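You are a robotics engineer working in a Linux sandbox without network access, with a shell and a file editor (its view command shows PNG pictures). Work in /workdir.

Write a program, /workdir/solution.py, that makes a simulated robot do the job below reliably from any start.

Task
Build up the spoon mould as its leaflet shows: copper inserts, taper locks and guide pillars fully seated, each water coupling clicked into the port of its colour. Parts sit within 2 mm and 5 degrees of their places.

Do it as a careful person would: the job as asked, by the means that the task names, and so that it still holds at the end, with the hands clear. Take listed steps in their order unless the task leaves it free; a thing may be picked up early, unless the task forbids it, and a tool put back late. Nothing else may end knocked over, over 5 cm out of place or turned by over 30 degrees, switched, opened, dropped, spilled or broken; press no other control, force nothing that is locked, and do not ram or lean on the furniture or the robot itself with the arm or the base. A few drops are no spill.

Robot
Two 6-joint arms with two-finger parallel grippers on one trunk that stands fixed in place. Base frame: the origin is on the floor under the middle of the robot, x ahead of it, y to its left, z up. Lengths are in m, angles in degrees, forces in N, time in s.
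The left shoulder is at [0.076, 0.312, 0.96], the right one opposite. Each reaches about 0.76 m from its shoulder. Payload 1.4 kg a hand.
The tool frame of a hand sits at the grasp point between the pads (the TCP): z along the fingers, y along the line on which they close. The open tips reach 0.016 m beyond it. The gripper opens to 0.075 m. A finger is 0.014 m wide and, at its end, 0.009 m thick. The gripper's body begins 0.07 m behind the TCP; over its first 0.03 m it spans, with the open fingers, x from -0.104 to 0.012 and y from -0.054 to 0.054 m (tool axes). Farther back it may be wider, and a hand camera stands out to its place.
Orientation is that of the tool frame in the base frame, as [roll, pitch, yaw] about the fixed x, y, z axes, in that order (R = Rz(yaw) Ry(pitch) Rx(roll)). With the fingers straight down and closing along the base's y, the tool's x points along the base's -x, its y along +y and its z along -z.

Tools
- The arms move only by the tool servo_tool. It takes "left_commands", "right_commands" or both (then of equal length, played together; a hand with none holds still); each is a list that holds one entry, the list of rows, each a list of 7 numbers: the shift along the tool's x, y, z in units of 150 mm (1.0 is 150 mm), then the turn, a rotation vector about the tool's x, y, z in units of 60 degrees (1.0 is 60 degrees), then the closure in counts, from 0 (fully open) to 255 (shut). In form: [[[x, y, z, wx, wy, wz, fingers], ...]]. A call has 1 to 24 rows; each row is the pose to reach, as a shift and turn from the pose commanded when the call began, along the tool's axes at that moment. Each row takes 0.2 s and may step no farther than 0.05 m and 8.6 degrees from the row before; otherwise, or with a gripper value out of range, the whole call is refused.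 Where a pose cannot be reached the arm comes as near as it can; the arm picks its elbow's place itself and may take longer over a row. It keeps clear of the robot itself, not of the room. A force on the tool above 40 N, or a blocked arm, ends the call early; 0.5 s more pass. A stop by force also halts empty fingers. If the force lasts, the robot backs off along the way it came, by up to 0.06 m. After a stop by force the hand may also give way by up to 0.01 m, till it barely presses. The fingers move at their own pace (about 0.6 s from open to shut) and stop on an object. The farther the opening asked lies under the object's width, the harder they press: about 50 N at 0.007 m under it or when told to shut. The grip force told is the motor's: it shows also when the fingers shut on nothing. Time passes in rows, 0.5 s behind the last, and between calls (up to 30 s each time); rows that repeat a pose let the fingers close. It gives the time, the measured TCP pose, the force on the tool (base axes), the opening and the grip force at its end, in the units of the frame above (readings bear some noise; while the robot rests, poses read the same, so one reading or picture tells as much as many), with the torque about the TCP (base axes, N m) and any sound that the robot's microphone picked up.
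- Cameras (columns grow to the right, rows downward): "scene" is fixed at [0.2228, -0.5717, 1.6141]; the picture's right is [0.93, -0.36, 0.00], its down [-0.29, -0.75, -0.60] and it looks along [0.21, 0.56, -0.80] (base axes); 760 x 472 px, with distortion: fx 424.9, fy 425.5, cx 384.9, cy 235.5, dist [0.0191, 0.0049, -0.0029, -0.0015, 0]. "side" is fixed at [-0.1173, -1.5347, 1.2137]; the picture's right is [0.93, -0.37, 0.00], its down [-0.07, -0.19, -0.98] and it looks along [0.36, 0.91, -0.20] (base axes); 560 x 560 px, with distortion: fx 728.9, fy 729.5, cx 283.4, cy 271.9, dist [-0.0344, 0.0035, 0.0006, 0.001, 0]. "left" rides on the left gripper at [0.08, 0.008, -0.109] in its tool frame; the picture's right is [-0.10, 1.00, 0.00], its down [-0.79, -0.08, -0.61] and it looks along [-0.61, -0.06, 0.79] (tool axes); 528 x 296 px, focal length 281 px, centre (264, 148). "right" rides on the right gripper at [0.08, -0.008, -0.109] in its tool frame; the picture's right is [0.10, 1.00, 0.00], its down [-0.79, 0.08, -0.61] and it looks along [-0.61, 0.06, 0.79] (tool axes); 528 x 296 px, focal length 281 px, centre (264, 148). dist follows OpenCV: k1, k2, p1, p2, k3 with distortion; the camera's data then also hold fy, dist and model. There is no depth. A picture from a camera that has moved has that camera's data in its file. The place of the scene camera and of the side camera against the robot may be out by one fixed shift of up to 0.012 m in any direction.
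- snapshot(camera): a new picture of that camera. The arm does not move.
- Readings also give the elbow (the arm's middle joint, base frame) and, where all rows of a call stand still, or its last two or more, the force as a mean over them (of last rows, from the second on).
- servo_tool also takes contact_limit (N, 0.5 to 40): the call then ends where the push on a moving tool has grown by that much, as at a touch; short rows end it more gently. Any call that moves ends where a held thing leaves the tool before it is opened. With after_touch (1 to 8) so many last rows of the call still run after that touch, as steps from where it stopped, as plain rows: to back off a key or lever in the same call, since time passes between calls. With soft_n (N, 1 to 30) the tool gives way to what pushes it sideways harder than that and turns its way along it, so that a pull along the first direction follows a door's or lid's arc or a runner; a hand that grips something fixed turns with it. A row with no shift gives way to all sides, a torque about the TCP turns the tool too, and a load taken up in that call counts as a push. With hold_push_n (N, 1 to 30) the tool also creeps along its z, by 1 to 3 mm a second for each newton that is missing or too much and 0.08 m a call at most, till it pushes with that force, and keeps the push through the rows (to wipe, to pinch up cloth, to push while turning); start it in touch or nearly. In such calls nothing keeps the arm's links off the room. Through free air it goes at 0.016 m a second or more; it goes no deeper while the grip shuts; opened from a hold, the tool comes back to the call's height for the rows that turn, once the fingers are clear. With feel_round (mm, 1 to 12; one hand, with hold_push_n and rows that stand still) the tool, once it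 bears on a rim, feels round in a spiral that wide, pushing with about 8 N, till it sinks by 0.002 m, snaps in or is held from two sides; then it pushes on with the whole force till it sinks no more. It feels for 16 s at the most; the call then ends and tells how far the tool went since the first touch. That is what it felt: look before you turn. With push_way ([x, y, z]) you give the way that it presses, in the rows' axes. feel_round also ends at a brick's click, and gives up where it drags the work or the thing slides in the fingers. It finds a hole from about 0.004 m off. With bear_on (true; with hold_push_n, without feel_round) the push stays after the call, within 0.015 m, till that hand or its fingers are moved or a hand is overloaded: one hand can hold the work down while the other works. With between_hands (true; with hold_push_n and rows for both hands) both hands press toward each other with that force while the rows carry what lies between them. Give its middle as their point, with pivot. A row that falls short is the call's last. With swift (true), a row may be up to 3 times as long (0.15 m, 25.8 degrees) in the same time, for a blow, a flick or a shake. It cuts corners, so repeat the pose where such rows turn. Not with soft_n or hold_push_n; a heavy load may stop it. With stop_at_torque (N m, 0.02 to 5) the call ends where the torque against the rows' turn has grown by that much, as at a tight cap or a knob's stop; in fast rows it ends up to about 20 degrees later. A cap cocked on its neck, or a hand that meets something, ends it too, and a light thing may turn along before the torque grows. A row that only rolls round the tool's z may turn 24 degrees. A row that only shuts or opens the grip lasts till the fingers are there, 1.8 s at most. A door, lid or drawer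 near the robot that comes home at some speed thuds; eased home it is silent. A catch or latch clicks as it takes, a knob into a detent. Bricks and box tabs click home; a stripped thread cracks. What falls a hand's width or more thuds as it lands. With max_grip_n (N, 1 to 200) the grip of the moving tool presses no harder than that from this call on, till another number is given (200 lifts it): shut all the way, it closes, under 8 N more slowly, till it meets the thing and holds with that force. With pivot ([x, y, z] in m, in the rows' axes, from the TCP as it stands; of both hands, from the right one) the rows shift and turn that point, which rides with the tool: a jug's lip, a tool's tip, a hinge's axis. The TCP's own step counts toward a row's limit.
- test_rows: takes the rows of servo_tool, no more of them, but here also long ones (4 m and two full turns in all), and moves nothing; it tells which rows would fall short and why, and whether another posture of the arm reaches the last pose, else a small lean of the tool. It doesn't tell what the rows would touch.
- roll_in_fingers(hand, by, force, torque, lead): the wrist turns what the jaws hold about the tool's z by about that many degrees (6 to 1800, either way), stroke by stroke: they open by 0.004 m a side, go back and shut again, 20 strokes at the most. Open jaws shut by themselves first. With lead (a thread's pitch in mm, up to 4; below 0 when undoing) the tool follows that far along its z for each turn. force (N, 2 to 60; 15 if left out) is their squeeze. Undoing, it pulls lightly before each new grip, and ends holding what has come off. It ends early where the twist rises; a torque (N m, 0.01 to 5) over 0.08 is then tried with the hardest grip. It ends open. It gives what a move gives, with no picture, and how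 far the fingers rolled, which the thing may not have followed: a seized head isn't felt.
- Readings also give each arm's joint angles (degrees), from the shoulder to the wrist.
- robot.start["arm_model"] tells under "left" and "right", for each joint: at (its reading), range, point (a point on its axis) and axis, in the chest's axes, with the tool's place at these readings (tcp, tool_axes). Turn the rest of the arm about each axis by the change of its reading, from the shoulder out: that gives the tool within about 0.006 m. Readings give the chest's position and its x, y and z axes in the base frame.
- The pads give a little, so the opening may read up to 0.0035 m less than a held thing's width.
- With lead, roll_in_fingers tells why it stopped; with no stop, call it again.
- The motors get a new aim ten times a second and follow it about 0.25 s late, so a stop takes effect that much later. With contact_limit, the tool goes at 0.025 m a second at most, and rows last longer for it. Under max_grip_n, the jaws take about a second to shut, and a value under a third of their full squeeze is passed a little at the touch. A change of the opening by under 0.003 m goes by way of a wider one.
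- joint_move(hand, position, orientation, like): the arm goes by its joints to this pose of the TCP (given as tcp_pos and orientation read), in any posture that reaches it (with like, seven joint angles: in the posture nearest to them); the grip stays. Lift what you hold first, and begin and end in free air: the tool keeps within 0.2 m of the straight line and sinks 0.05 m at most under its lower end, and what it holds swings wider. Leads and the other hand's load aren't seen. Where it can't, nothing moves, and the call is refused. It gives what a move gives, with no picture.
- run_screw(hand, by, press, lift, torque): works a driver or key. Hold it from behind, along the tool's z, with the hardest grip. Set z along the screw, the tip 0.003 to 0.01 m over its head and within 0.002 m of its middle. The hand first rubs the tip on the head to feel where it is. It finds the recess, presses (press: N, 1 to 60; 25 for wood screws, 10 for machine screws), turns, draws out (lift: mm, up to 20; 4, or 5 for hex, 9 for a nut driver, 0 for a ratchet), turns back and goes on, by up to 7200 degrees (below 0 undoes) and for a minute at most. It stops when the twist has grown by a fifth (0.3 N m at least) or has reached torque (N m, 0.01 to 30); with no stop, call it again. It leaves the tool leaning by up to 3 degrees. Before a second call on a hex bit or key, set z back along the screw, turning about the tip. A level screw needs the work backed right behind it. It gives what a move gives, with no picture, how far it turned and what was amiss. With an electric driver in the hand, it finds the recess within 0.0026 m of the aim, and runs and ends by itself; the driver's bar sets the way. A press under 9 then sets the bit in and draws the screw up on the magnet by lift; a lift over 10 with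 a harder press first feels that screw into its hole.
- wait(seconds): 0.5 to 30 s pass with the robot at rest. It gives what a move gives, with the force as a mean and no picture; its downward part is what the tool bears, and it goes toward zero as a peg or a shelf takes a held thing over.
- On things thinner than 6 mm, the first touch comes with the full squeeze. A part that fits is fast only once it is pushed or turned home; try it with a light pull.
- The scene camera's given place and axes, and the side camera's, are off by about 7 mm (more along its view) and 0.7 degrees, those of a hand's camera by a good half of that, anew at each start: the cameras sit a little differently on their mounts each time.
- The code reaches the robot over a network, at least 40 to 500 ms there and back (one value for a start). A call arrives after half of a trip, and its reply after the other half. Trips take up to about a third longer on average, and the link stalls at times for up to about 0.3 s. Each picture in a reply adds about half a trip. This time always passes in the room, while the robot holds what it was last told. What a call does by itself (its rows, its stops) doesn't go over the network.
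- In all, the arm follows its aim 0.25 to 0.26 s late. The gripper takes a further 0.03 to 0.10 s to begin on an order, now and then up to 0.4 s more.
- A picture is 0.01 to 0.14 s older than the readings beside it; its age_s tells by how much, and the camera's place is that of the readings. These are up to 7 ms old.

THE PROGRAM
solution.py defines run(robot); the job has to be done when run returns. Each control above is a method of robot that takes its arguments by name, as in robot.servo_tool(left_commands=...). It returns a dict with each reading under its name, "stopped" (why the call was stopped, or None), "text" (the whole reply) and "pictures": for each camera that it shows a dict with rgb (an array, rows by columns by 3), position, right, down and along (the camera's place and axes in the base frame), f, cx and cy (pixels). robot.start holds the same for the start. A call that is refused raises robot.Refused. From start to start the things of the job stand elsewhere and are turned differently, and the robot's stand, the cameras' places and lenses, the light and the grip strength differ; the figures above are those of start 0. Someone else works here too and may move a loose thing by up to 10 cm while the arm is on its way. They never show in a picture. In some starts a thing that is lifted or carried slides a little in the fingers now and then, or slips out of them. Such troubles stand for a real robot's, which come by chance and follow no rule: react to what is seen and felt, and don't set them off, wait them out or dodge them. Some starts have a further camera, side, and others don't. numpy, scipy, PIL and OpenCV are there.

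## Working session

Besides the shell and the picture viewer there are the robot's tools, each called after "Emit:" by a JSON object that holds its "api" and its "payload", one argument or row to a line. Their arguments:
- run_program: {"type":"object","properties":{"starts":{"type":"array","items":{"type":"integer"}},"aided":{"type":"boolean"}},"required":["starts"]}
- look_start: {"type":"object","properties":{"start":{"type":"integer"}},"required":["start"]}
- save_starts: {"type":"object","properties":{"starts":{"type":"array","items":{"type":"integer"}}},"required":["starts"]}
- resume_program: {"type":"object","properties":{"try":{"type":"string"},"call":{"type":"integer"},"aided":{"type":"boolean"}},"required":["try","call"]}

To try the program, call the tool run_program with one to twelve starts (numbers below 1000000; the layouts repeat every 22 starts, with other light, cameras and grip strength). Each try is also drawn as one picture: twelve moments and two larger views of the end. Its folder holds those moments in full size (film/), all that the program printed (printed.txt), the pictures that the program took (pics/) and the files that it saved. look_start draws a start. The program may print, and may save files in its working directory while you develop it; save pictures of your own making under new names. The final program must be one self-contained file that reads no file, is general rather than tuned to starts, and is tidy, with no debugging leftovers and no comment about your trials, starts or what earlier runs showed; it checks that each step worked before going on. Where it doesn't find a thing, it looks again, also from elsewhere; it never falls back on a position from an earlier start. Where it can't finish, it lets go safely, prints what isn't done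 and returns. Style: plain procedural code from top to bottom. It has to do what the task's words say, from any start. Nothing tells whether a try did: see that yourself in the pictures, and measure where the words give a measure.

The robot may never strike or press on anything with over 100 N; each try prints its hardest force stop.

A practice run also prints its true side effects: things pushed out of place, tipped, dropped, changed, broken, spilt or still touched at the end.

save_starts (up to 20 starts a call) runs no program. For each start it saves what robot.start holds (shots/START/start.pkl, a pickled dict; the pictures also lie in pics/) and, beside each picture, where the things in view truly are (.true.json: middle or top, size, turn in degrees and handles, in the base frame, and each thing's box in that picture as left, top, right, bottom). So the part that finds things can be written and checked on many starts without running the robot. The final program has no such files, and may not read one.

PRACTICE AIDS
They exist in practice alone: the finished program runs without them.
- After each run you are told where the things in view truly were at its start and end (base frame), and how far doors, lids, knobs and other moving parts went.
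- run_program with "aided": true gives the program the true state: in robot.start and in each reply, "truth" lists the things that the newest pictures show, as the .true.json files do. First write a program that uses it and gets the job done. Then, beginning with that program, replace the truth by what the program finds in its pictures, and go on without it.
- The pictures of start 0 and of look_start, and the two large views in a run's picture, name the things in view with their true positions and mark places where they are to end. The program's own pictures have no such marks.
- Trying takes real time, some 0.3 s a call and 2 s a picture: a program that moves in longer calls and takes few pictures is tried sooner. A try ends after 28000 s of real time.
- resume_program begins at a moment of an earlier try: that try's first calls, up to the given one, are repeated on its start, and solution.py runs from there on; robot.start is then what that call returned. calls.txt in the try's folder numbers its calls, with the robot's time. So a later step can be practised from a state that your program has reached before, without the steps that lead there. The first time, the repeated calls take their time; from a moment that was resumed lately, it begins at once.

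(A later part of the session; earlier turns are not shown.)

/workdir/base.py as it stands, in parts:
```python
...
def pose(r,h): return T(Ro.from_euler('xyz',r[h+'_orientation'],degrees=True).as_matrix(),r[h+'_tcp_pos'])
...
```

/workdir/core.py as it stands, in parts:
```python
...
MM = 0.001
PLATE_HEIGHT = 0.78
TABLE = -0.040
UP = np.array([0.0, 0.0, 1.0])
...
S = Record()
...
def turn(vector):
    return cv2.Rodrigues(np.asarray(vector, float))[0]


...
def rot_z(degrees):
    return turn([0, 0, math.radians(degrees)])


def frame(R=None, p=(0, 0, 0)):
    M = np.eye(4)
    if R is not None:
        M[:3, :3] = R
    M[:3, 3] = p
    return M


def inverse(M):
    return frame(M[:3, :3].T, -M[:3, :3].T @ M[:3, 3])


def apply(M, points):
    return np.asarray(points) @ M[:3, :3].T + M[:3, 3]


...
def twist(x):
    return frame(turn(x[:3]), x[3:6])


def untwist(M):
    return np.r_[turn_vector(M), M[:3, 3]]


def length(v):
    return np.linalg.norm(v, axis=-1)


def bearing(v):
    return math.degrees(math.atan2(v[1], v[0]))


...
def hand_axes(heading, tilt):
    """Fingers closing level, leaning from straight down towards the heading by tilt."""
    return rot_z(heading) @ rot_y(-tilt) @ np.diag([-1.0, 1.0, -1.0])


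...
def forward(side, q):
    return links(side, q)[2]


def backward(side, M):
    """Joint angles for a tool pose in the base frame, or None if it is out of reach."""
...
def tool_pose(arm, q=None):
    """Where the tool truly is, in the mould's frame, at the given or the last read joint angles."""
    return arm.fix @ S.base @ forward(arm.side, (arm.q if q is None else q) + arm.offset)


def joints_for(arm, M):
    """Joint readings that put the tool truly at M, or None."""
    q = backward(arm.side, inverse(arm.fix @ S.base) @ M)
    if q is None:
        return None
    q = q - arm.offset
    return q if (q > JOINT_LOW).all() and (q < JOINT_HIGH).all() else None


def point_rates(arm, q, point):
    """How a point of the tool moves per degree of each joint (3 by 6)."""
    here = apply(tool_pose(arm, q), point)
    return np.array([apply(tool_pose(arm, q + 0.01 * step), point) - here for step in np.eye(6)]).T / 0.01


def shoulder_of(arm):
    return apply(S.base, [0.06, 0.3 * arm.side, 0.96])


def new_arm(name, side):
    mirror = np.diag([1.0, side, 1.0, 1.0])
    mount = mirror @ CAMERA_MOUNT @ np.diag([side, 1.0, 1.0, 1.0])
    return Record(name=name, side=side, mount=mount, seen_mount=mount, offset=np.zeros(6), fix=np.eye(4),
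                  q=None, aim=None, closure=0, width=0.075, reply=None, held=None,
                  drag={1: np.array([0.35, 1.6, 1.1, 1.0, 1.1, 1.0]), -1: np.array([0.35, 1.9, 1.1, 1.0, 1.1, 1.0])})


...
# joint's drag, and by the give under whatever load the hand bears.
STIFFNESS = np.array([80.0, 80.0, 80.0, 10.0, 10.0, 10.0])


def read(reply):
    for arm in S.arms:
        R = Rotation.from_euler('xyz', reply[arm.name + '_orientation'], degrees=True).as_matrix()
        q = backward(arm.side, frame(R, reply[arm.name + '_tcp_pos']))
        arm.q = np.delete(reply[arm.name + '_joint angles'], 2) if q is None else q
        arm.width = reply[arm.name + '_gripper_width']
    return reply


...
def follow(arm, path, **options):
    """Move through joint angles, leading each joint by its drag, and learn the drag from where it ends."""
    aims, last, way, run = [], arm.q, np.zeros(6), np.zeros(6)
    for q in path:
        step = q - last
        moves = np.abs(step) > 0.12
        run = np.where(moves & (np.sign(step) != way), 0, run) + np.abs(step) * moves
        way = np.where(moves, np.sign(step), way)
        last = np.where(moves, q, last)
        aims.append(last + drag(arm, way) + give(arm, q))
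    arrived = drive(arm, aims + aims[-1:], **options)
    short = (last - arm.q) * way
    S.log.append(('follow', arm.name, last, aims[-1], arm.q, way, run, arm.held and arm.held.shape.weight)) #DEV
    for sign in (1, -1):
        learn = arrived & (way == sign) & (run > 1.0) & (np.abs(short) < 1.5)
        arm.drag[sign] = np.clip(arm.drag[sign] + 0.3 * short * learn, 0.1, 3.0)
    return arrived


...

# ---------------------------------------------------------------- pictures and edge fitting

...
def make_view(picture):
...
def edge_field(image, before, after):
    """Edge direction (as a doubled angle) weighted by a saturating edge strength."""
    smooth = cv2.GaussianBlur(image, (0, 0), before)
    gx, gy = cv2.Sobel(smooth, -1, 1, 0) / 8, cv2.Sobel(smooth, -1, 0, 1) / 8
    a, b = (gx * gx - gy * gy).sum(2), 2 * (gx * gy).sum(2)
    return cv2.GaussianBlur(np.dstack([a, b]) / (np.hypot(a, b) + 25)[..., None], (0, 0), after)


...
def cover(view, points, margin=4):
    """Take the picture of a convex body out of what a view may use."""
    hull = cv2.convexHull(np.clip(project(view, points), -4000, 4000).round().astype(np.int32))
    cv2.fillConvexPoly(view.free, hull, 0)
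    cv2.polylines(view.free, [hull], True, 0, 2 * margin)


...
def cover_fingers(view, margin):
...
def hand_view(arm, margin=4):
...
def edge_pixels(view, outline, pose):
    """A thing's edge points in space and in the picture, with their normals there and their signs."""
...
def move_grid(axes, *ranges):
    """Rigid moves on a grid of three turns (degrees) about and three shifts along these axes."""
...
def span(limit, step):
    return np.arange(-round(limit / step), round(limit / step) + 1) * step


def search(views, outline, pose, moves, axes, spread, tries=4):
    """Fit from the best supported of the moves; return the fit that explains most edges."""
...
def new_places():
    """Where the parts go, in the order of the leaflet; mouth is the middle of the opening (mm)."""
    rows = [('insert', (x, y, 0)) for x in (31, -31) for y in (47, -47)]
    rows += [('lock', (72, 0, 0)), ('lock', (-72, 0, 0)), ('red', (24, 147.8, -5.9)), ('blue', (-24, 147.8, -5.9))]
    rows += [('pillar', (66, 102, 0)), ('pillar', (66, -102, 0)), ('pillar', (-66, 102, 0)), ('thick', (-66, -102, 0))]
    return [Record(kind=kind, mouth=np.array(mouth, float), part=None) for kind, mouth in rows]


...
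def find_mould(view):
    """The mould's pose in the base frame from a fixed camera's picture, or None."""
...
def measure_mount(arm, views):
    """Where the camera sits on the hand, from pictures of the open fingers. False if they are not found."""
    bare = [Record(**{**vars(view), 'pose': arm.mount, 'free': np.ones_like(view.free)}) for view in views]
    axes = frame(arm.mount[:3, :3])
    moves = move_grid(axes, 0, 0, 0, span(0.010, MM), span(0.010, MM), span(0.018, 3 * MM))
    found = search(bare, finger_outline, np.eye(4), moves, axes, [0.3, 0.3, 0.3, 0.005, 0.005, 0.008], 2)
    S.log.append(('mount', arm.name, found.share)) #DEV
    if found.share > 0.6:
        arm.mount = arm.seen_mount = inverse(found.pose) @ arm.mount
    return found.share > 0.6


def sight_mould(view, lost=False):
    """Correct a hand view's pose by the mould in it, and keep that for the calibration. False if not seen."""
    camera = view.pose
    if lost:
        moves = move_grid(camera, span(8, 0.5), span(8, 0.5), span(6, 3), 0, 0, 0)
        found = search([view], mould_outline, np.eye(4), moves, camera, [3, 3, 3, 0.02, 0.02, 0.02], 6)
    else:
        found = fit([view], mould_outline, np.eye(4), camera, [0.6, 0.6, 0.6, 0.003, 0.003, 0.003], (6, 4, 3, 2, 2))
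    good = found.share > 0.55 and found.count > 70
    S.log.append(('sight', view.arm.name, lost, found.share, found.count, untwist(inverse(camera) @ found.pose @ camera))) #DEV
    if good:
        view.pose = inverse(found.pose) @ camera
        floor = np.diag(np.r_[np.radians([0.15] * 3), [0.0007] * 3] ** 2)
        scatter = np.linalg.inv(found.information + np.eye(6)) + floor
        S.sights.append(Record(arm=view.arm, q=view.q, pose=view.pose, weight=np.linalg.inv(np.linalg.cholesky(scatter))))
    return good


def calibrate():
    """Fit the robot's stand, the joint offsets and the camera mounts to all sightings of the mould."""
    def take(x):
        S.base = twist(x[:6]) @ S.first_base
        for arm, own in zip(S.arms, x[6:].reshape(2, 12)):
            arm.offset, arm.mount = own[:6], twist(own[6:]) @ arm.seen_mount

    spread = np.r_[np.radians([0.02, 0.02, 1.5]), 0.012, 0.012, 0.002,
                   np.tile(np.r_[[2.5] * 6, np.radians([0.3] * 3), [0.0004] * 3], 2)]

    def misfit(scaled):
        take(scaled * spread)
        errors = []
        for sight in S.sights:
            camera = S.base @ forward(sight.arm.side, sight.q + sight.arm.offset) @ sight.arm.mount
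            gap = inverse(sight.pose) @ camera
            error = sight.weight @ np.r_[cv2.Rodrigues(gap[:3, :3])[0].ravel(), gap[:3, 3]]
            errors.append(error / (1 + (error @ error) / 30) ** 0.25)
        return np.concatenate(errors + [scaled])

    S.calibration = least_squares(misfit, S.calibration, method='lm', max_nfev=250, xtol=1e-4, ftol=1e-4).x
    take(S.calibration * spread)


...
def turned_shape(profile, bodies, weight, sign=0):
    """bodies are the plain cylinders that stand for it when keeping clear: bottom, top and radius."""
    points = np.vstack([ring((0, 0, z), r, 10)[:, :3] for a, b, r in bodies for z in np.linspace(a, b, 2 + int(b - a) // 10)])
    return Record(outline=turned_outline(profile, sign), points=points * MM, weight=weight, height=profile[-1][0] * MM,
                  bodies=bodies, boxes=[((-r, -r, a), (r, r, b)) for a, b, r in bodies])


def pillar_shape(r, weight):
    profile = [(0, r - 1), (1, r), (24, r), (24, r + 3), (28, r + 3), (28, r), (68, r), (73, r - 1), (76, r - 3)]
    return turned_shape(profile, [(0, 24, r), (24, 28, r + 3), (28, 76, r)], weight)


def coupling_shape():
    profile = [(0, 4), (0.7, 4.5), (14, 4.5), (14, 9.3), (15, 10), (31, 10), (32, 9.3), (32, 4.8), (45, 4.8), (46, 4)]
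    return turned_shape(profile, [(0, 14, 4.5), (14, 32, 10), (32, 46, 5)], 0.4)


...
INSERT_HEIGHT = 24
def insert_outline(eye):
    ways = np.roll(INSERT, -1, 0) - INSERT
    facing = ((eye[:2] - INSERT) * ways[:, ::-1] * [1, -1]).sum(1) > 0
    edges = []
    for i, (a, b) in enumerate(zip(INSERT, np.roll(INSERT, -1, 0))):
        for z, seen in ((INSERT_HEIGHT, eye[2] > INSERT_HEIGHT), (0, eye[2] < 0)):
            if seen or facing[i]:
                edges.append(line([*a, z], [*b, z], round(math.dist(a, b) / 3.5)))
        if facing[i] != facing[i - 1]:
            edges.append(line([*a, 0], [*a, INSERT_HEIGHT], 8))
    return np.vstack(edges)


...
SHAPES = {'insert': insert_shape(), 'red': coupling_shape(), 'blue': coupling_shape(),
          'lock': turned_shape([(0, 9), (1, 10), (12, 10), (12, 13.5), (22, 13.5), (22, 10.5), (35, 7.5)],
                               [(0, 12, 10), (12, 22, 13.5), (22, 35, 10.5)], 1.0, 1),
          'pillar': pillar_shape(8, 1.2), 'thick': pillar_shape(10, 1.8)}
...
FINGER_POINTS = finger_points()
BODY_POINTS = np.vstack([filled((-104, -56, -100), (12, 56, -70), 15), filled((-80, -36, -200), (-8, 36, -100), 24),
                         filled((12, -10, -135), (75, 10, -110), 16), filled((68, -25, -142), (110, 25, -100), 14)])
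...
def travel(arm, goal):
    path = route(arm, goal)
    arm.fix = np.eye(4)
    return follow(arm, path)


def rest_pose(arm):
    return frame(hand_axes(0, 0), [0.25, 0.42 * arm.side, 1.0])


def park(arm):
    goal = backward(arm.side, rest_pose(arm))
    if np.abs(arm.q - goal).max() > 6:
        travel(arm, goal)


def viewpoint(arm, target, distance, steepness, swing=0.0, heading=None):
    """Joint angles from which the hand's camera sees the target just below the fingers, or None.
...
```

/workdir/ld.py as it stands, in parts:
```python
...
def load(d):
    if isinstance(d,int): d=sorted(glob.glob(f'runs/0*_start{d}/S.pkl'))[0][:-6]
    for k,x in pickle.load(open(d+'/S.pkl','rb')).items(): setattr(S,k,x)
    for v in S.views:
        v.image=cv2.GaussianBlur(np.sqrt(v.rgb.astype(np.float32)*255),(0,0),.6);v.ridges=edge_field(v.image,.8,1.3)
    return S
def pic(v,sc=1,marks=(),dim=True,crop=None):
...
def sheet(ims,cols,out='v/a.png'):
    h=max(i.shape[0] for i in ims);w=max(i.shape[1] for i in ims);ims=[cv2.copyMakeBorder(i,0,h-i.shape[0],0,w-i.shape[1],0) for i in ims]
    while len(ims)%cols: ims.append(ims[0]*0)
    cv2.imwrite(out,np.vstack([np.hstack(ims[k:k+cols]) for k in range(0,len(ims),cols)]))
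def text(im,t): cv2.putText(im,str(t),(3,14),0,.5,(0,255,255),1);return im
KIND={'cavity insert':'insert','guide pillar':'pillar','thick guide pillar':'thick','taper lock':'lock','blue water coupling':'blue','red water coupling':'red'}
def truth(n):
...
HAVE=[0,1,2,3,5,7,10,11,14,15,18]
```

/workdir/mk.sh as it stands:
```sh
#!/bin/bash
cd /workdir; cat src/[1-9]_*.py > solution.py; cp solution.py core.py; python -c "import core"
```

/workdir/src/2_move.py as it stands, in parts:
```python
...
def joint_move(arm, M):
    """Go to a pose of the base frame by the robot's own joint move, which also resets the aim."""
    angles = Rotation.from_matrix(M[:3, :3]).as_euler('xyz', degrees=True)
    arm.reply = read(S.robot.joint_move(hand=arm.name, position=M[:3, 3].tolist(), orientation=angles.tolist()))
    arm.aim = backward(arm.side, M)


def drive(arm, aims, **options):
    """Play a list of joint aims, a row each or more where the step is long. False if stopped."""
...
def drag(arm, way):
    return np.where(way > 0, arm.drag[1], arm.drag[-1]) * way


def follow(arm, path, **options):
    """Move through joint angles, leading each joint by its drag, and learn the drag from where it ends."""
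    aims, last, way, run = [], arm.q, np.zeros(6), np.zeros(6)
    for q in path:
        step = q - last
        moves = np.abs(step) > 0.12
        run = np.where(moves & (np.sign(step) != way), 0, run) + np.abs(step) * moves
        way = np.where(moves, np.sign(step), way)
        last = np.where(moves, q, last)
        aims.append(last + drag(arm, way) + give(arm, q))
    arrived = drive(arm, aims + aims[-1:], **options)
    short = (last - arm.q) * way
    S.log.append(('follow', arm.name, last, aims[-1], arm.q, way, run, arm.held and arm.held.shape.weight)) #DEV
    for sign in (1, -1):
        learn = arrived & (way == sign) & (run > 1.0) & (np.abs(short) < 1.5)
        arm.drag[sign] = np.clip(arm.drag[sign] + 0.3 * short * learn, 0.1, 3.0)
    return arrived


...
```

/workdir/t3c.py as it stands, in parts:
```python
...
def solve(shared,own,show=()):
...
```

View /workdir/start0/pics/000_scene.png

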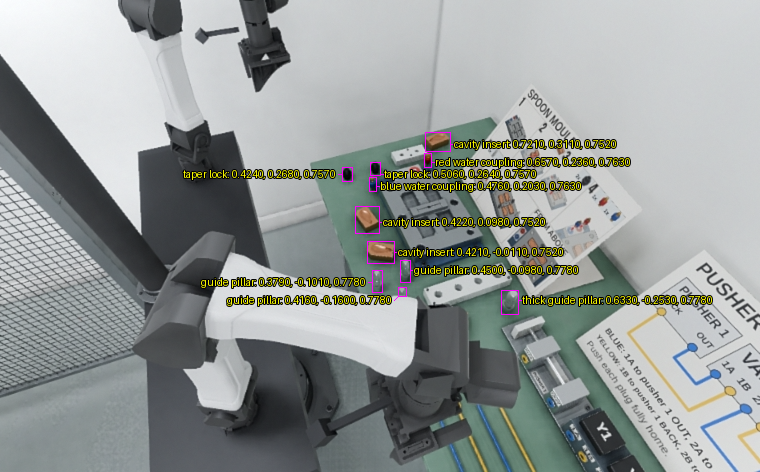

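```bash
cd /workdir; cat t4.py | head -120; ls runs; ls runs/009_start0; cat lst.py; python lst.py 0 7 11 13
```

```text
from ld import *
out,bases=pickle.load(open('partfits.pkl','rb'));R={};cur=None
for n,kind,M,I,share in out:
    if n!=cur: load(n);cur=n
    if share<.55: continue
    vs=[S.views[1:][i] for i in I];sh=SHAPES[kind];M=M.copy();M[2,3]=TABLE
    M=fit(vs,sh.outline,M,M,[.01,.01,2 if kind=='insert' else .01,.003,.003,.0001],(3,2,2)).pose
    for v in vs:
        P,U,N,sg=edge_pixels(v,sh.outline,M);g,w=match_edges(v,U,N,sg,2.5);d=length(P-v.pose[:3,3])
        if d.mean()>.3: continue
        e=sh.outline(apply(inverse(M),v.pose[:3,3])/MM);ray=(P-v.pose[:3,3])/d[:,None];t=e[:,3:6]@M[:3,:3].T;n3=np.cross(ray,t);n3/=length(n3)[:,None];n3=n3@M[:3,:3]
        mm=length(project(v,P+1e-4*n3@M[:3,:3].T)-U)*10
        for k in range(len(e)):
            if w[k]<.5: continue
            if kind=='insert':
                key=('v',round(e[k,0]),round(e[k,1])) if abs(e[k,5])>.5 else (round(e[k,2]),round(bearing(e[k,3:5])));a=np.r_[n3[k]@np.cross(e[k,3:6],UP) if abs(e[k,5])<.5 else n3[k][:2]@np.sign(e[k,:2]),n3[k][2]]
            else:
                r=length(e[k,:2]);key=('side',int(e[k,2]//5*5)) if abs(e[k,5])>.1 else ('rim',round(e[k,2]),round(r,1));a=np.r_[n3[k][:2]@e[k,:2]/r,n3[k][2]]
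            R.setdefault(({'red':'blue'}.get(kind,kind),key),[]).append([*a,g[k]/mm[k]])
for k in sorted(R,key=str):
    a=np.array(R[k])
    if len(a)<15: continue
    x=least_squares(lambda x:np.r_[a[:,:2]@x-a[:,2],x*.3],[0,0],loss='cauchy',f_scale=.4).x;print(k,len(a),x)
002_start1
004_start0
005_start1
005_start10
006_start0
007_start22
008_start44
009_start0
009_start15
010_start1
010_start10
010_start11
010_start13
010_start14
010_start18
010_start2
010_start3
010_start5
010_start7
S.pkl
calls.txt
film
film.png
pics
printed.txt
solution.py
import json,glob,sys
for i in map(int,sys.argv[1:]):
    th={}
    for f in glob.glob(f'shots/{i}/pics/*.true.json'):
        for t in json.load(open(f))['things']:
            if 'hose' in t['name']: continue
            th[(t['name'],tuple(t['centre']))]=t
    print(i,' | '.join(f"{''.join(w[0] for w in t['name'].split())} {t['centre'][0]:.3f},{t['centre'][1]:.3f}"+(f" y{t['yaw']:.0f}" if 'ins' in t['name'] else '')+(f" TILT{t['tilt']} y{t['yaw']} z{t['centre'][2]}" if t['tilt'] else '') for k,t in sorted(th.items())))
0 bwc 0.476,0.203 | ci 0.421,-0.011 y151 | ci 0.422,0.098 y101 | ci 0.510,-0.257 y62 | ci 0.721,0.311 y8 | gp 0.379,-0.101 | gp 0.416,-0.160 | gp 0.450,-0.098 | rwc 0.657,0.236 | tl 0.424,0.268 | tl 0.506,0.264 | tgp 0.633,-0.253
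7 bwc 0.548,0.197 TILT61 y143.0 z0.755 | ci 0.349,0.107 y70 | ci 0.355,-0.125 y-54 | ci 0.364,0.003 y-116 | ci 0.416,0.199 y-167 | gp 0.365,-0.211 | gp 0.389,-0.038 TILT94 y-95.0 z0.75 | gp 0.628,-0.005 | rwc 0.631,0.195 | tl 0.370,0.261 | tl 0.552,0.288 | tgp 0.742,-0.270
11 bwc 0.556,0.185 TILT90 y-68.0 z0.75 | ci 0.337,0.157 y-165 | ci 0.345,-0.098 y-70 | ci 0.363,0.009 y-167 | ci 0.377,-0.299 y37 | gp 0.400,-0.116 | gp 0.604,-0.192 | gp 0.693,-0.244 | rwc 0.406,0.238 | tl 0.454,0.278 | tl 0.684,0.268 | tgp 0.514,-0.157
13 bwc 0.650,0.218 TILT90 y-73.0 z0.75 | ci 0.354,-0.237 y-139 | ci 0.362,0.093 y-7 | ci 0.368,0.237 y136 | ci 0.396,-0.127 y151 | gp 0.324,-0.163 | gp 0.545,-0.236 | gp 0.648,-0.061 | rwc 0.378,0.327 | tl 0.455,0.255 | tl 0.641,0.037 | tgp 0.451,-0.275
```

```bash
cd /workdir; cat > t5.py <<'E'
from ld import *
load(int(sys.argv[1]))
sheet([text(pic(v,1,dim=False),i) for i,v in enumerate(S.views[1:])][:15],3)
E
python t5.py 0; python - <<'E'
import json
print(json.dumps(json.load(open('/workdir/shots/0/pics/000_scene.true.json')))[:1800])
E
```

```text
{"time_s": 0.0, "things": [{"name": "cavity insert", "centre": [0.721, 0.311, 0.752], "size": [0.062, 0.038, 0.024], "yaw": 8.0, "tilt": 0, "foot_top_z": [0.74, 0.764], "box": [425, 132, 450, 151]}, {"name": "cavity insert", "centre": [0.422, 0.098, 0.752], "size": [0.062, 0.038, 0.024], "yaw": 101.0, "tilt": 0, "foot_top_z": [0.74, 0.764], "box": [355, 206, 379, 233]}, {"name": "cavity insert", "centre": [0.421, -0.011, 0.752], "size": [0.062, 0.038, 0.024], "yaw": 151.0, "tilt": 0, "foot_top_z": [0.74, 0.764], "box": [367, 241, 394, 263]}, {"name": "cavity insert", "centre": [0.51, -0.257, 0.752], "size": [0.062, 0.038, 0.024], "yaw": 62.0, "tilt": 0, "foot_top_z": [0.74, 0.764]}, {"name": "guide pillar",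 "centre": [0.379, -0.101, 0.778], "size": [0.022, 0.022, 0.076], "yaw": -5.0, "tilt": 0, "foot_top_z": [0.74, 0.816], "box": [372, 270, 382, 292]}, {"name": "guide pillar", "centre": [0.416, -0.16, 0.778], "size": [0.022, 0.022, 0.076], "yaw": -19.0, "tilt": 0, "foot_top_z": [0.74, 0.816], "box": [398, 287, 406, 296]}, {"name": "guide pillar", "centre": [0.45, -0.098, 0.778], "size": [0.022, 0.022, 0.076], "yaw": -113.0, "tilt": 0, "foot_top_z": [0.74, 0.816], "box": [400, 260, 410, 282]}, {"name": "thick guide pillar", "centre": [0.633, -0.253, 0.778], "size": [0.026, 0.026, 0.076], "yaw": 47.0, "tilt": 0, "foot_top_z": [0.74, 0.816], "box": [501, 290, 518, 314]}, {"name": "taper lock", "centre": [0.506, 0.264, 0.757], "size": [0.027, 0.027, 0.035], "yaw": 145.0, "tilt": 0, "foot_top_z": [0.74, 0.775], "box": [370, 162, 380, 175]}, {"name": "taper lock", "centre": [0.424, 0.268, 0.757], "size": [0.027, 0.027, 0.035], "yaw": 79.0, "tilt": 0, "foot_top_z": [0.74, 0.775], "box": [342, 167, 352, 181]}, {"name": "blue water coupling", "centre": [0.476, 0.203, 0.763], "si
```

View /workdir/v/a.png

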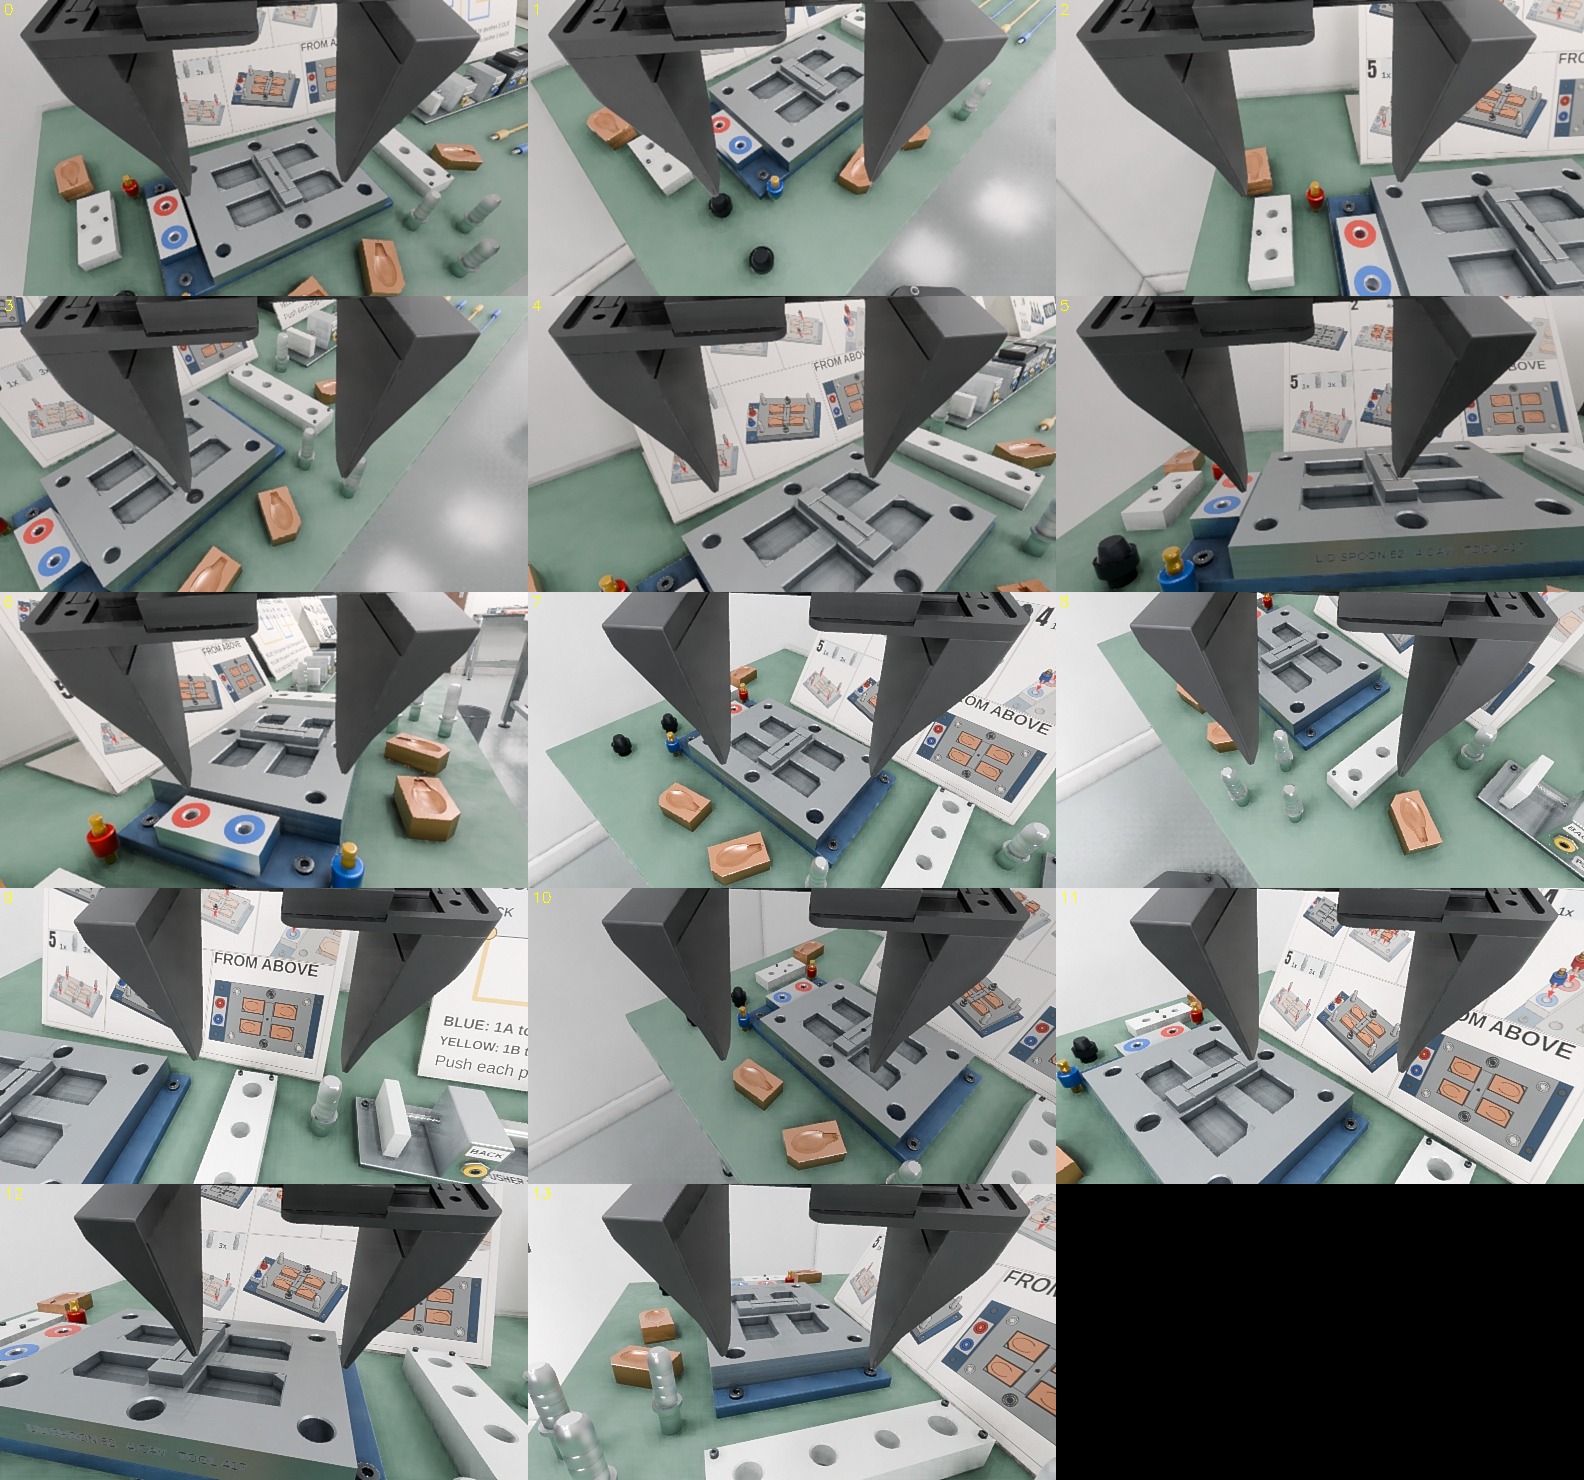

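```bash
cd /workdir; mkdir -p old; cp -r src old/src1; cp core.py old/core1.py; mv ba0.py ba1.py fing0.py fing1.py fit0.py kerr.py kerr2.py kin0.py kp.py m2.py t1.py t2.py t3*.py vis0.py mont.py data?.pkl old/ 2>/dev/null
python - <<'E'
import re
def sub(f,a,b):
    s=open(f).read(); assert s.count(a)==1,(f,a,s.count(a)); open(f,'w').write(s.replace(a,b))
f='src/1_core.py'
sub(f,"return arm.fix @ S.base @ forward(arm.side, (arm.q if q is None else q) + arm.offset)","return arm.fix @ arm.base @ forward(arm.side, (arm.q if q is None else q) + arm.offset) @ arm.wrist")
sub(f,"q = backward(arm.side, inverse(arm.fix @ S.base) @ M)","q = backward(arm.side, inverse(arm.fix @ arm.base) @ M @ inverse(arm.wrist))")
sub(f,"return apply(S.base, [0.06, 0.3 * arm.side, 0.96])","return apply(arm.base, [0.06, 0.3 * arm.side, 0.96])")
sub(f,"""    return Record(name=name, side=side, mount=mount, seen_mount=mount, offset=np.zeros(6), fix=np.eye(4),
                  q=None, aim=None, closure=0, width=0.075, reply=None, held=None,
""","""    return Record(name=name, side=side, mount=mount, base=None, offset=np.zeros(6), wrist=np.eye(4), fix=np.eye(4),
                  calibration=np.zeros(18), sights=[], reading=np.zeros(6), slack=np.zeros(6), q=None, aim=None,
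                  closure=0, width=0.075, reply=None, held=None,
""")
f='src/4_mould.py'
sub(f,"arm.mount = arm.seen_mount = inverse","arm.mount = inverse")
sub(f,"S.sights.append(Record(arm=view.arm, q=view.q, pose=view.pose,","view.arm.sights.append(Record(q=view.q, pose=view.pose,")
s=open(f).read(); i=s.index('def calibrate():')
s=s[:i]+'''def calibrate(arm):
    """Fit where an arm stands, its joint offsets and the set of its hand to its sightings of the mould."""
    usual = np.r_[0, math.radians(-0.5), np.zeros(13), -0.0015, 0, -0.002]
    spread = np.r_[np.radians([0.6, 0.7, 1.5]), 0.012, 0.012, 0.004, [2.2] * 6, np.radians([0.25] * 3), [0.0015] * 3]

    def misfit(scaled):
        x = usual + scaled * spread
        arm.base, arm.offset, arm.wrist = twist(x[:6]) @ S.base, x[6:12], twist(x[12:])
        errors = []
        for sight in arm.sights:
            gap = inverse(sight.pose) @ arm.base @ forward(arm.side, sight.q + arm.offset) @ arm.wrist @ arm.mount
            error = sight.weight @ np.r_[cv2.Rodrigues(gap[:3, :3])[0].ravel(), gap[:3, 3]]
            errors.append(error / (1 + (error @ error) / 30) ** 0.25)
        return np.concatenate(errors + [scaled])

    arm.calibration = least_squares(misfit, arm.calibration, method='lm', max_nfev=200, xtol=1e-4, ftol=1e-4).x
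    misfit(arm.calibration)


'''
open(f,'w').write(s)
f='src/2_move.py'
sub(f,"""        arm.q = np.delete(reply[arm.name + '_joint angles'], 2) if q is None else q
        arm.width = reply[arm.name + '_gripper_width']
""","""        q = np.delete(reply[arm.name + '_joint angles'], 2) if q is None else q
        arm.slack = np.clip(arm.slack + q - arm.reading, -PLAY, PLAY)
        arm.reading, arm.q, arm.width = q, q - arm.slack, reply[arm.name + '_gripper_width']
""")
sub(f,"STIFFNESS = np.array([80.0, 80.0, 80.0, 10.0, 10.0, 10.0])\n","STIFFNESS = np.array([80.0, 80.0, 80.0, 10.0, 10.0, 10.0])\nPLAY = np.array([0.13, 0.11, 0.10, 0.08, 0.12, 0.0])\n")
sub(f,"    short = (last - arm.q) * way\n","""    arm.slack = np.where(arrived & (run > 0.5), way * PLAY, arm.slack)
    arm.q = arm.reading - arm.slack
    short = (last - arm.q) * way
""")
f='src/5_parts.py'
sub(f,"""    profile = [(0, r - 1), (1, r), (24, r), (24, r + 3), (28, r + 3), (28, r), (68, r), (73, r - 1), (76, r - 3)]
    return turned_shape(profile, [(0, 24, r), (24, 28, r + 3), (28, 76, r)], weight)""","""    profile = [(0, r - 1), (1, r), (25.5, r), (25.5, r + 3), (29.5, r + 3), (29.5, r), (68, r), (73, r - 1), (76, r - 3)]
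    return turned_shape(profile, [(0, 25.5, r), (25.5, 29.5, r + 3), (29.5, 76, r)], weight)""")
sub(f,"""    profile = [(0, 4), (0.7, 4.5), (14, 4.5), (14, 9.3), (15, 10), (31, 10), (32, 9.3), (32, 4.8), (45, 4.8), (46, 4)]
    return turned_shape(profile, [(0, 14, 4.5), (14, 32, 10), (32, 46, 5)], 0.4)""","""    profile = [(0, 3.9), (1, 4.7), (14.5, 4.7), (14.5, 9.2), (15.3, 9.8), (31, 9.8), (31.8, 9.2), (31.8, 4.7), (45, 4.7), (45.6, 4)]
    return turned_shape(profile, [(0, 14.5, 4.7), (14.5, 32, 10), (32, 46, 5)], 0.4)""")
sub(f,"[(0, 9), (1, 10), (12, 10), (12, 13.5), (22, 13.5), (22, 10.5), (35, 7.5)]","[(0, 8.8), (1, 9.7), (12, 9.7), (12, 13.2), (22.2, 13.2), (22.2, 10.5), (34.3, 7.5)]")
sub(f,"((INSERT_HEIGHT, eye[2] > INSERT_HEIGHT), (0, eye[2] < 0))","((INSERT_HEIGHT, eye[2] > INSERT_HEIGHT), (0.8, eye[2] < 0))")
E
cat old/t3c.py | head -60; ls runs/006_start0/pics | head -50; cat runs/009_start0/calls.txt | head -20
```

```text
exec(open('t3.py').read().split("rows=[]")[0])
def chain(side,q,e):
    M=frame(None,[.06,.3*side,.96])@twist(e[0])@frame(rot_z(-side*q[0]))@frame(None,[.02,0,0])@twist(e[1])@frame(rot_y(q[1]))@frame(None,[0,0,.264])@twist(e[2])@frame(rot_y(q[2]-90))@frame(None,[.245,0,.06])@twist(e[3])@frame(rot_y(q[3]))@frame(None,[.074,0,0])@twist(e[4])
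    return M@frame(rot_z(side*(q[4]-90)))@twist(e[5])@frame(rot_x(-side*q[5])@rot_y(90))@frame(None,WRIST_TO_TCP)
rows=[]
for n,a,ss,b in G:
    def r(x): return np.concatenate([s.weight@untwist(inverse(s.pose)@b@chain(a.side,s.q+x[:6],x[12:].reshape(6,6))@twist(x[6:12])@a.seen_mount) for s,w in ss])
    sp=np.r_[[2.5]*6,np.radians([.3]*3),[.0004]*3,[.005]*3,[.01]*3];f=lambda y:np.r_[y*sp,np.zeros(30)]
    x=f(least_squares(lambda y:np.r_[r(f(y)),y],np.zeros(18)).x);r0=r(x)
    J=np.array([(r(x+np.eye(48)[j]*1e-5)-r0)/1e-5 for j in range(48)]).T
    Jq=J[:,:6].reshape(-1,6,6);q=np.array([s.q for s,w in ss]);w=np.array([w for s,w in ss]);g=np.array([grav(a.side,s.q) for s,w in ss])
    F=dict(back=(Jq*w[:,None]).reshape(-1,6),grav=(Jq[:,:,1:4]*g[:,None]).reshape(-1,3),lin=(Jq*np.radians(q-q.mean(0))[:,None]).reshape(-1,6),off=J[:,:6],mrot=J[:,6:9]/57.3,msh=J[:,9:12]/1000,
      brot=J[:,12:15]/57.3,bx=J[:,15:16]/1000,by=J[:,16:17]/1000,bz=J[:,17:18]/1000,lrot=J[:,18:].reshape(-1,5,6)[:,:,:3].reshape(-1,15)/57.3,lsh=J[:,18:].reshape(-1,5,6)[:,:,3:].reshape(-1,15)/1000)
    F['noise']=np.hstack([np.vstack([Jq[i]*(i==k) for i in range(len(ss))]) for k in range(len(ss))]);F['white']=np.eye(len(r0))
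    rows.append((r0-J@x,F,n,a.name,ss,a))
def solve(shared,own,show=()):
    blocks=[]
    for r0,F,n,h,ss,a in rows:
        A=np.hstack([F[k]*sd for k,sd in own.items()]);C=A@A.T;L=np.linalg.cholesky(C);B=np.hstack([F[k] for k in shared]+[np.zeros((len(r0),0))])
        blocks.append((np.linalg.solve(L,r0),np.linalg.solve(L,B),np.log(np.diag(L)).sum(),C,r0,B))
    y=np.concatenate([b[0] for b in blocks]);B=np.vstack([b[1] for b in blocks]);c=np.linalg.lstsq(B,-y,rcond=None)[0] if shared else np.zeros(0);e=y+B@c
    if show:
        E=[]
        for b,(r0,F,n,h,ss,a) in zip(blocks,rows):
            z=np.linalg.solve(b[3],b[4]+b[5]@c);Ci=np.linalg.inv(b[3])
            if n<0: print(n,h,np.concatenate([-(F[k]*own[k]**2).T@z for k in show]))
            for i,(s,w) in enumerate(ss): k=slice(6*i,6*i+6);d=np.linalg.solve(s.weight,np.linalg.solve(Ci[k,k],z[k]));E.append(s.pose[:3,:3]@(d[3:]+np.cross(d[:3],[0,0,.14]))*1000)
        print('loo',np.sqrt(np.mean(np.square(E),0)),c)
    return .5*e@e+sum(b[2] for b in blocks)
np.set_printoptions(precision=2)
own=dict(off=1.5,mrot=.3,msh=.4,brot=.4,bx=5,by=2,bz=2,lrot=.1,lsh=.3,lin=.2,grav=.05,back=.05,noise=.05,white=.5);sh=['back','grav']
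own={'off': 1.375, 'mrot': 0.136, 'msh': 0.458, 'brot': 0.68, 'bx': 10.838, 'by': 1.841, 'bz': 1.292,  'lsh': 0.76, 'lin': 0.138, 'noise': 0.062, 'white': 0.571}

own={'off': 1.375, 'mrot': 0.136, 'msh': 0.458, 'brot': 0.5, 'bx': 10.838, 'by': 1.841, 'bz': 1.292, 'noise': 0.062, 'white': 0.571}
for sh in(['back','brot'],['back','brot','grav'],['back','brot','mrot','msh','bz'],['back','brot','mrot','msh','bz','grav'],['back','brot','mrot','msh','bz','lin']): print(sh,solve(sh,own,('off',)))
000_left.json
000_left.png
000_right.json
000_right.png
000_scene.json
000_scene.png
000_side.json
000_side.png
004_left.json
004_left.png
007_left.json
007_left.png
009_left.json
009_left.png
011_left.json
011_left.png
014_left.json
014_left.png
017_right.json
017_right.png
020_right.json
020_right.png
022_right.json
022_right.png
024_right.json
024_right.png
027_right.json
027_right.png
032_left.json
032_left.png
037_left.json
037_left.png
042_left.json
042_left.png
048_right.json
048_right.png
053_right.json
053_right.png
060_right.json
060_right.png
061_side.json
061_side.png
063_right.json
063_right.png
064_side.json
064_side.png
067_right.json
067_right.png
068_side.json
068_side.png
1 1.0 s joint_move
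2 1.9 s joint_move
3 2.0 s snapshot
4 7.6 s servo_tool
5 7.7 s snapshot
6 12.5 s servo_tool
7 12.6 s snapshot
8 17.5 s servo_tool
9 17.6 s snapshot
10 23.0 s servo_tool
11 23.1 s snapshot
12 25.9 s servo_tool
13 26.1 s snapshot
14 29.0 s servo_tool
15 29.1 s snapshot
16 33.4 s servo_tool
17 33.5 s snapshot
18 37.3 s servo_tool
19 40.8 s servo_tool
20 40.9 s snapshot
```

```bash
cd /workdir; python - <<'E'
def sub(f,a,b):
    s=open(f).read(); assert s.count(a)==1,(f,a,s.count(a)); open(f,'w').write(s.replace(a,b))
f='src/4_mould.py'
sub(f,"""    usual = np.r_[0, math.radians(-0.5), np.zeros(13), -0.0015, 0, -0.002]
    spread = np.r_[np.radians([0.6, 0.7, 1.5]), 0.012, 0.012, 0.004, [2.2] * 6, np.radians([0.25] * 3), [0.0015] * 3]
""","""    usual = np.r_[0, math.radians(-0.8), np.zeros(13), -0.0015, 0, -0.002]
    spread = np.r_[np.radians([0.5, 0.6, 1.5]), 0.012, 0.012, 0.003, [1.8] * 6, np.radians([0.2] * 3), [0.001] * 3]
    shoulder = frame(p=[0.06, 0.3 * arm.side, 0.96])
""")
sub(f,"""        arm.base, arm.offset, arm.wrist = twist(x[:6]) @ S.base, x[6:12], twist(x[12:])
""","""        arm.base = twist(np.r_[0, 0, x[2:6]]) @ S.base @ shoulder @ frame(turn([x[0], x[1], 0])) @ inverse(shoulder)
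        arm.offset, arm.wrist = x[6:12], twist(x[12:])
""")
E
cat > sub.py <<'E'
def sub(f,a,b):
    f='/workdir/src/'+f; s=open(f).read(); assert s.count(a)==1,(f,a[:60],s.count(a)); open(f,'w').write(s.replace(a,b))
E
./mk.sh; cat > t6.py <<'E'
from ld import *
E=[];t=time.time()
for n in HAVE:
    load(n);S.base=S.first_base
    for old in S.arms:
        ss=[]
        for s in S.sights:
            if s.arm is old:
                w=[l[5] for l in S.log if l[0]=='follow' and l[1]==old.name and np.abs(l[4]-s.q).max()<.05][0]
                ss.append(Record(q=s.q-w*PLAY,pose=s.pose,weight=s.weight))
        arm=new_arm(old.name,old.side);arm.mount=old.seen_mount
        for i in range(len(ss)):
            arm.sights=ss[:i]+ss[i+1:];calibrate(arm)
            E.append((apply(tool_pose(arm,ss[i].q)@arm.mount,[0,0,.14])-apply(ss[i].pose,[0,0,.14]))*1000)
print(np.sqrt(np.mean(np.square(E),0)),np.mean(E,0),time.time()-t,len(E))
E
python t6.py
```

```text
[1.02 1.18 0.78] [-0.04 -0.08  0.06] 42.459017276763916 154
```

```bash
cd /workdir; python - <<'E'
from sub import sub
sub('2_move.py',"    return np.where(way > 0, arm.drag[1], arm.drag[-1]) * way\n","    return (arm.drag[1] * (1 + way) - arm.drag[-1] * (1 - way)) / 2\n")
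sub('2_move.py',"def follow(arm, path, **options):","def follow(arm, path, **options):")
E
cat >> src/2_move.py <<'E'

def straight(arm, start, end, step=0.012):
    """Joint angles along a straight way between two tool poses, or None."""
    move = untwist(inverse(start) @ end)
    count = max(1, math.ceil(max(length(move[3:]) / step, length(move[:3]) / 0.08)))
    path = [joints_for(arm, start @ twist(move * i / count)) for i in range(1, count + 1)]
    return None if any(q is None for q in path) else path


def closure_for(width):
    return int(np.clip(round(255 * (1 - width / 0.075)), 0, 255))


def set_grip(arm, width, force=200):
    arm.closure = closure_for(width)
    return drive(arm, [arm.aim], max_grip_n=force)


def settle(arm, point, target, tolerance=0.0005):
    """Aim a point of the tool with the two light wrist joints, so that the shoulder alone lowers it onto the target.

    Returns the joint angles at the target. Each try backs off and comes in from the same side.
    """
    for tries_left in range(4, -1, -1):
        q = arm.q.copy()
        for _ in range(2):
            rates = point_rates(arm, q, point)
            q[[1, 3, 4]] += np.linalg.solve(rates[:, [1, 3, 4]], target - apply(tool_pose(arm, q), point))
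        above = np.where([0, 0, 0, 1, 1, 0], q, arm.q)
        miss = rates * (above - arm.q)
        S.log.append(('settle', arm.name, length(miss.sum(1)) / MM)); print('   settle', (above - arm.q)[3:5].round(2), (length(miss.sum(1)) / MM).round(2)) #DEV
        if length(miss.sum(1)) < tolerance or not tries_left:
            return q
        back = np.r_[0, 0, 0, np.sign(rates[2, 3:5]) * (length(miss[:, 3:5].T) > tolerance / 2), 0]
        above = np.where(back != 0, q, arm.q)
        follow(arm, [above + back, above + 1.3 * back, above + 0.5 * back, above], learning=0.8)


E
python - <<'E'
from sub import sub
sub('2_move.py',"def follow(arm, path, **options):","def follow(arm, path, learning=0.3, **options):")
sub('2_move.py',"arm.drag[sign] + 0.3 * short","arm.drag[sign] + learning * short")
E
cat > src/8_work.py <<'E'
# ---------------------------------------------------------------- taking and seating a part

GRIP_POINT = np.array([0.002, 0.0, 0.011])


def side_hold(spin, tilt, tip_height):
    """The hand's pose in a part's frame, with the lowest corner of the fingers this high (mm) on the part."""
    R = hand_axes(spin, tilt)
    drop = max((R @ (GRIP_POINT - [x, 0, 0.016]))[2] for x in (0.007, -0.007))
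    return frame(R, UP * (tip_height * MM + drop) - R @ GRIP_POINT)


def cover_hand(view, arm):
    """Take another arm's hand out of a view."""
    M, finger = tool_pose(arm), FINGER_POINTS + [0, arm.width / MM / 2, 0]
    for body in (finger, finger * [1, -1, 1], BODY_POINTS[BODY_POINTS[:, 0] <= 12], BODY_POINTS[BODY_POINTS[:, 0] > 12]):
        cover(view, apply(M, body * MM), 2)


def placed_view(arm):
    """A hand view that is put right by the mould in it, if enough of that shows."""
    view = hand_view(arm)
    for other in S.arms:
        if other is not arm and (apply(inverse(view.pose), apply(tool_pose(other), BODY_POINTS * MM))[:, 2] > 0.02).all():
            cover_hand(view, other)
    free = view.free.copy()
    for part in S.parts:
        if part.pose is not None and not part.seated and apply(inverse(view.pose), part.pose[:3, 3])[2] > 0.05:
            cover(view, apply(part.pose, part.shape.points), 3)
    view.placed = sight_mould(view)
    view.free = free
    if view.placed:
        arm.fix = view.pose @ inverse(tool_pose(arm) @ arm.mount) @ arm.fix
    return view


def see_held(arm, views):
    """Measure how the part sits in the fingers."""
    part, hand = arm.held, tool_pose(arm)
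    axes = hand @ frame(p=GRIP_POINT)
    moves = move_grid(axes, 0, span(6, 3), 0, span(0.006, 2 * MM), 0, span(0.006, 2 * MM))
    found = search(views, part.shape.outline, hand @ part.in_hand, moves, axes, [1, 5, 1, 0.004, 0.001, 0.004], 2)
    print('   held', round(found.share, 2), found.count, (untwist(inverse(axes) @ found.pose @ inverse(hand @ part.in_hand) @ axes) * np.repeat([57.3, 1000], 3)).round(1)) #DEV
    part.pose, part.in_hand = found.pose, inverse(hand) @ found.pose
    for view in views: view.marks = edge_pixels(view, part.shape.outline, part.pose)[1] #DEV
    return found


E
cat > src/9_test.py <<'E'
NEIGHBOUR=((0,-700,-40),(130,-335,30));LEAFLET=((0,-190,0),(150,190,260))
import pickle,glob,json,sys,time,os
np.set_printoptions(precision=2,suppress=True,linewidth=190)
def setup(robot):
    S.robot=robot;S.log=[];S.views=[];S.places=new_places();S.parts=[]
    S.arms=[new_arm('left',1),new_arm('right',-1)];S.leaflet=frame(p=(.12,-.015,TABLE));S.caution=.045
    read(robot.start)
# target x, y (mm), distance, steepness, swing
SURVEY={'left':[(-20,30,.40,55,0),(-130,160,.34,72,-25),(70,190,.32,58,5),(-130,-60,.36,62,0),(70,0,.33,50,-10),(0,60,.24,30,25),(-20,100,.26,38,-45)],
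 'right':[(-20,-40,.40,55,0),(-130,-220,.34,72,25),(70,-240,.32,58,-5),(-130,0,.36,62,0),(70,-80,.33,50,10),(0,-60,.24,30,-25),(-20,-150,.26,38,45)]}
def survey():
    scene=make_view(S.robot.start['pictures']['scene']);M=find_mould(scene)
    for arm in S.arms: joint_move(arm,rest_pose(arm))
    scene.pose=inverse(M)@scene.pose;scene.arm=None;S.views.append(scene)
    S.base=inverse(frame(rot_z(bearing(M[:3,0])),[*M[:2,3],PLATE_HEIGHT]))
    for arm in S.arms: calibrate(arm)
    for arm in S.arms:
        for i,(x,y,d,st,sw) in enumerate(SURVEY[arm.name]):
            q=viewpoint(arm,np.array([x*MM,y*MM,TABLE/2]),d,st,sw)
            if q is None: print('noview',arm.name,i);continue
            travel(arm,q);v=hand_view(arm,margin=4 if i else 0)
            if i==0:
                measure_mount(arm,[v]);v.pose=tool_pose(arm)@arm.mount;cover_fingers(v,4)
            if sight_mould(v,lost=i<2) or sight_mould(v,lost=True): calibrate(arm)
        park(arm)
def dump(name='S.pkl'):
    vs=[Record(**{k:x for k,x in vars(v).items() if k not in('image','ridges')}) for v in S.views]
    for p in S.parts: p.shape=None
    pickle.dump({**{k:x for k,x in vars(S).items() if k!='robot'},'views':vs},open(name,'wb'))
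    for p in S.parts: p.shape=SHAPES[p.kind]
def restore(f):
    for k,x in pickle.load(open(f,'rb')).items(): setattr(S,k,x)
    for p in S.parts: p.shape=SHAPES[p.kind]
    for v in S.views:
        v.image=cv2.GaussianBlur(np.sqrt(v.rgb.astype(np.float32)*255),(0,0),.6);v.ridges=edge_field(v.image,.8,1.3)
KIND={'cavity insert':'insert','guide pillar':'pillar','thick guide pillar':'thick','taper lock':'lock','blue water coupling':'blue','red water coupling':'red'}
def true_mould():
    M=inverse(S.base)
    if abs(bearing(M[:3,0]))>20: return frame(rot_z(-45),[.443,-.159,.78])
    return frame(None,[round((M[0,3]-.025)/.05)*.05+.025,round(M[1,3]/.05)*.05,.78])
def true_parts(n):
    th={};B=inverse(true_mould())
    for f in glob.glob(f'/workdir/shots/{n%22}/pics/*.true.json'):
        for t in json.load(open(f))['things']:
            if t['name'] in KIND: th[tuple(t['centre'])]=t
    return [Record(kind=KIND[t['name']],shape=SHAPES[KIND[t['name']]],seated=False,in_hand=None,tilt=t['tilt'],pose=B@frame(rot_z(t['yaw']),np.array(t['centre'])-[0,0,t['size'][2]/2])) for k,t in sorted(th.items())]
def run(robot):
    S.robot=robot
    exec(open('/workdir/exp.py').read(),globals())
E
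cat > exp.py <<'E'
setup(S.robot)
try: survey()
finally: dump()
print([round(float(l[3]),2) for l in S.log if l[0]=='sight'],[a.offset.round(1) for a in S.arms])
E
./mk.sh
```

```text
(no output)
```

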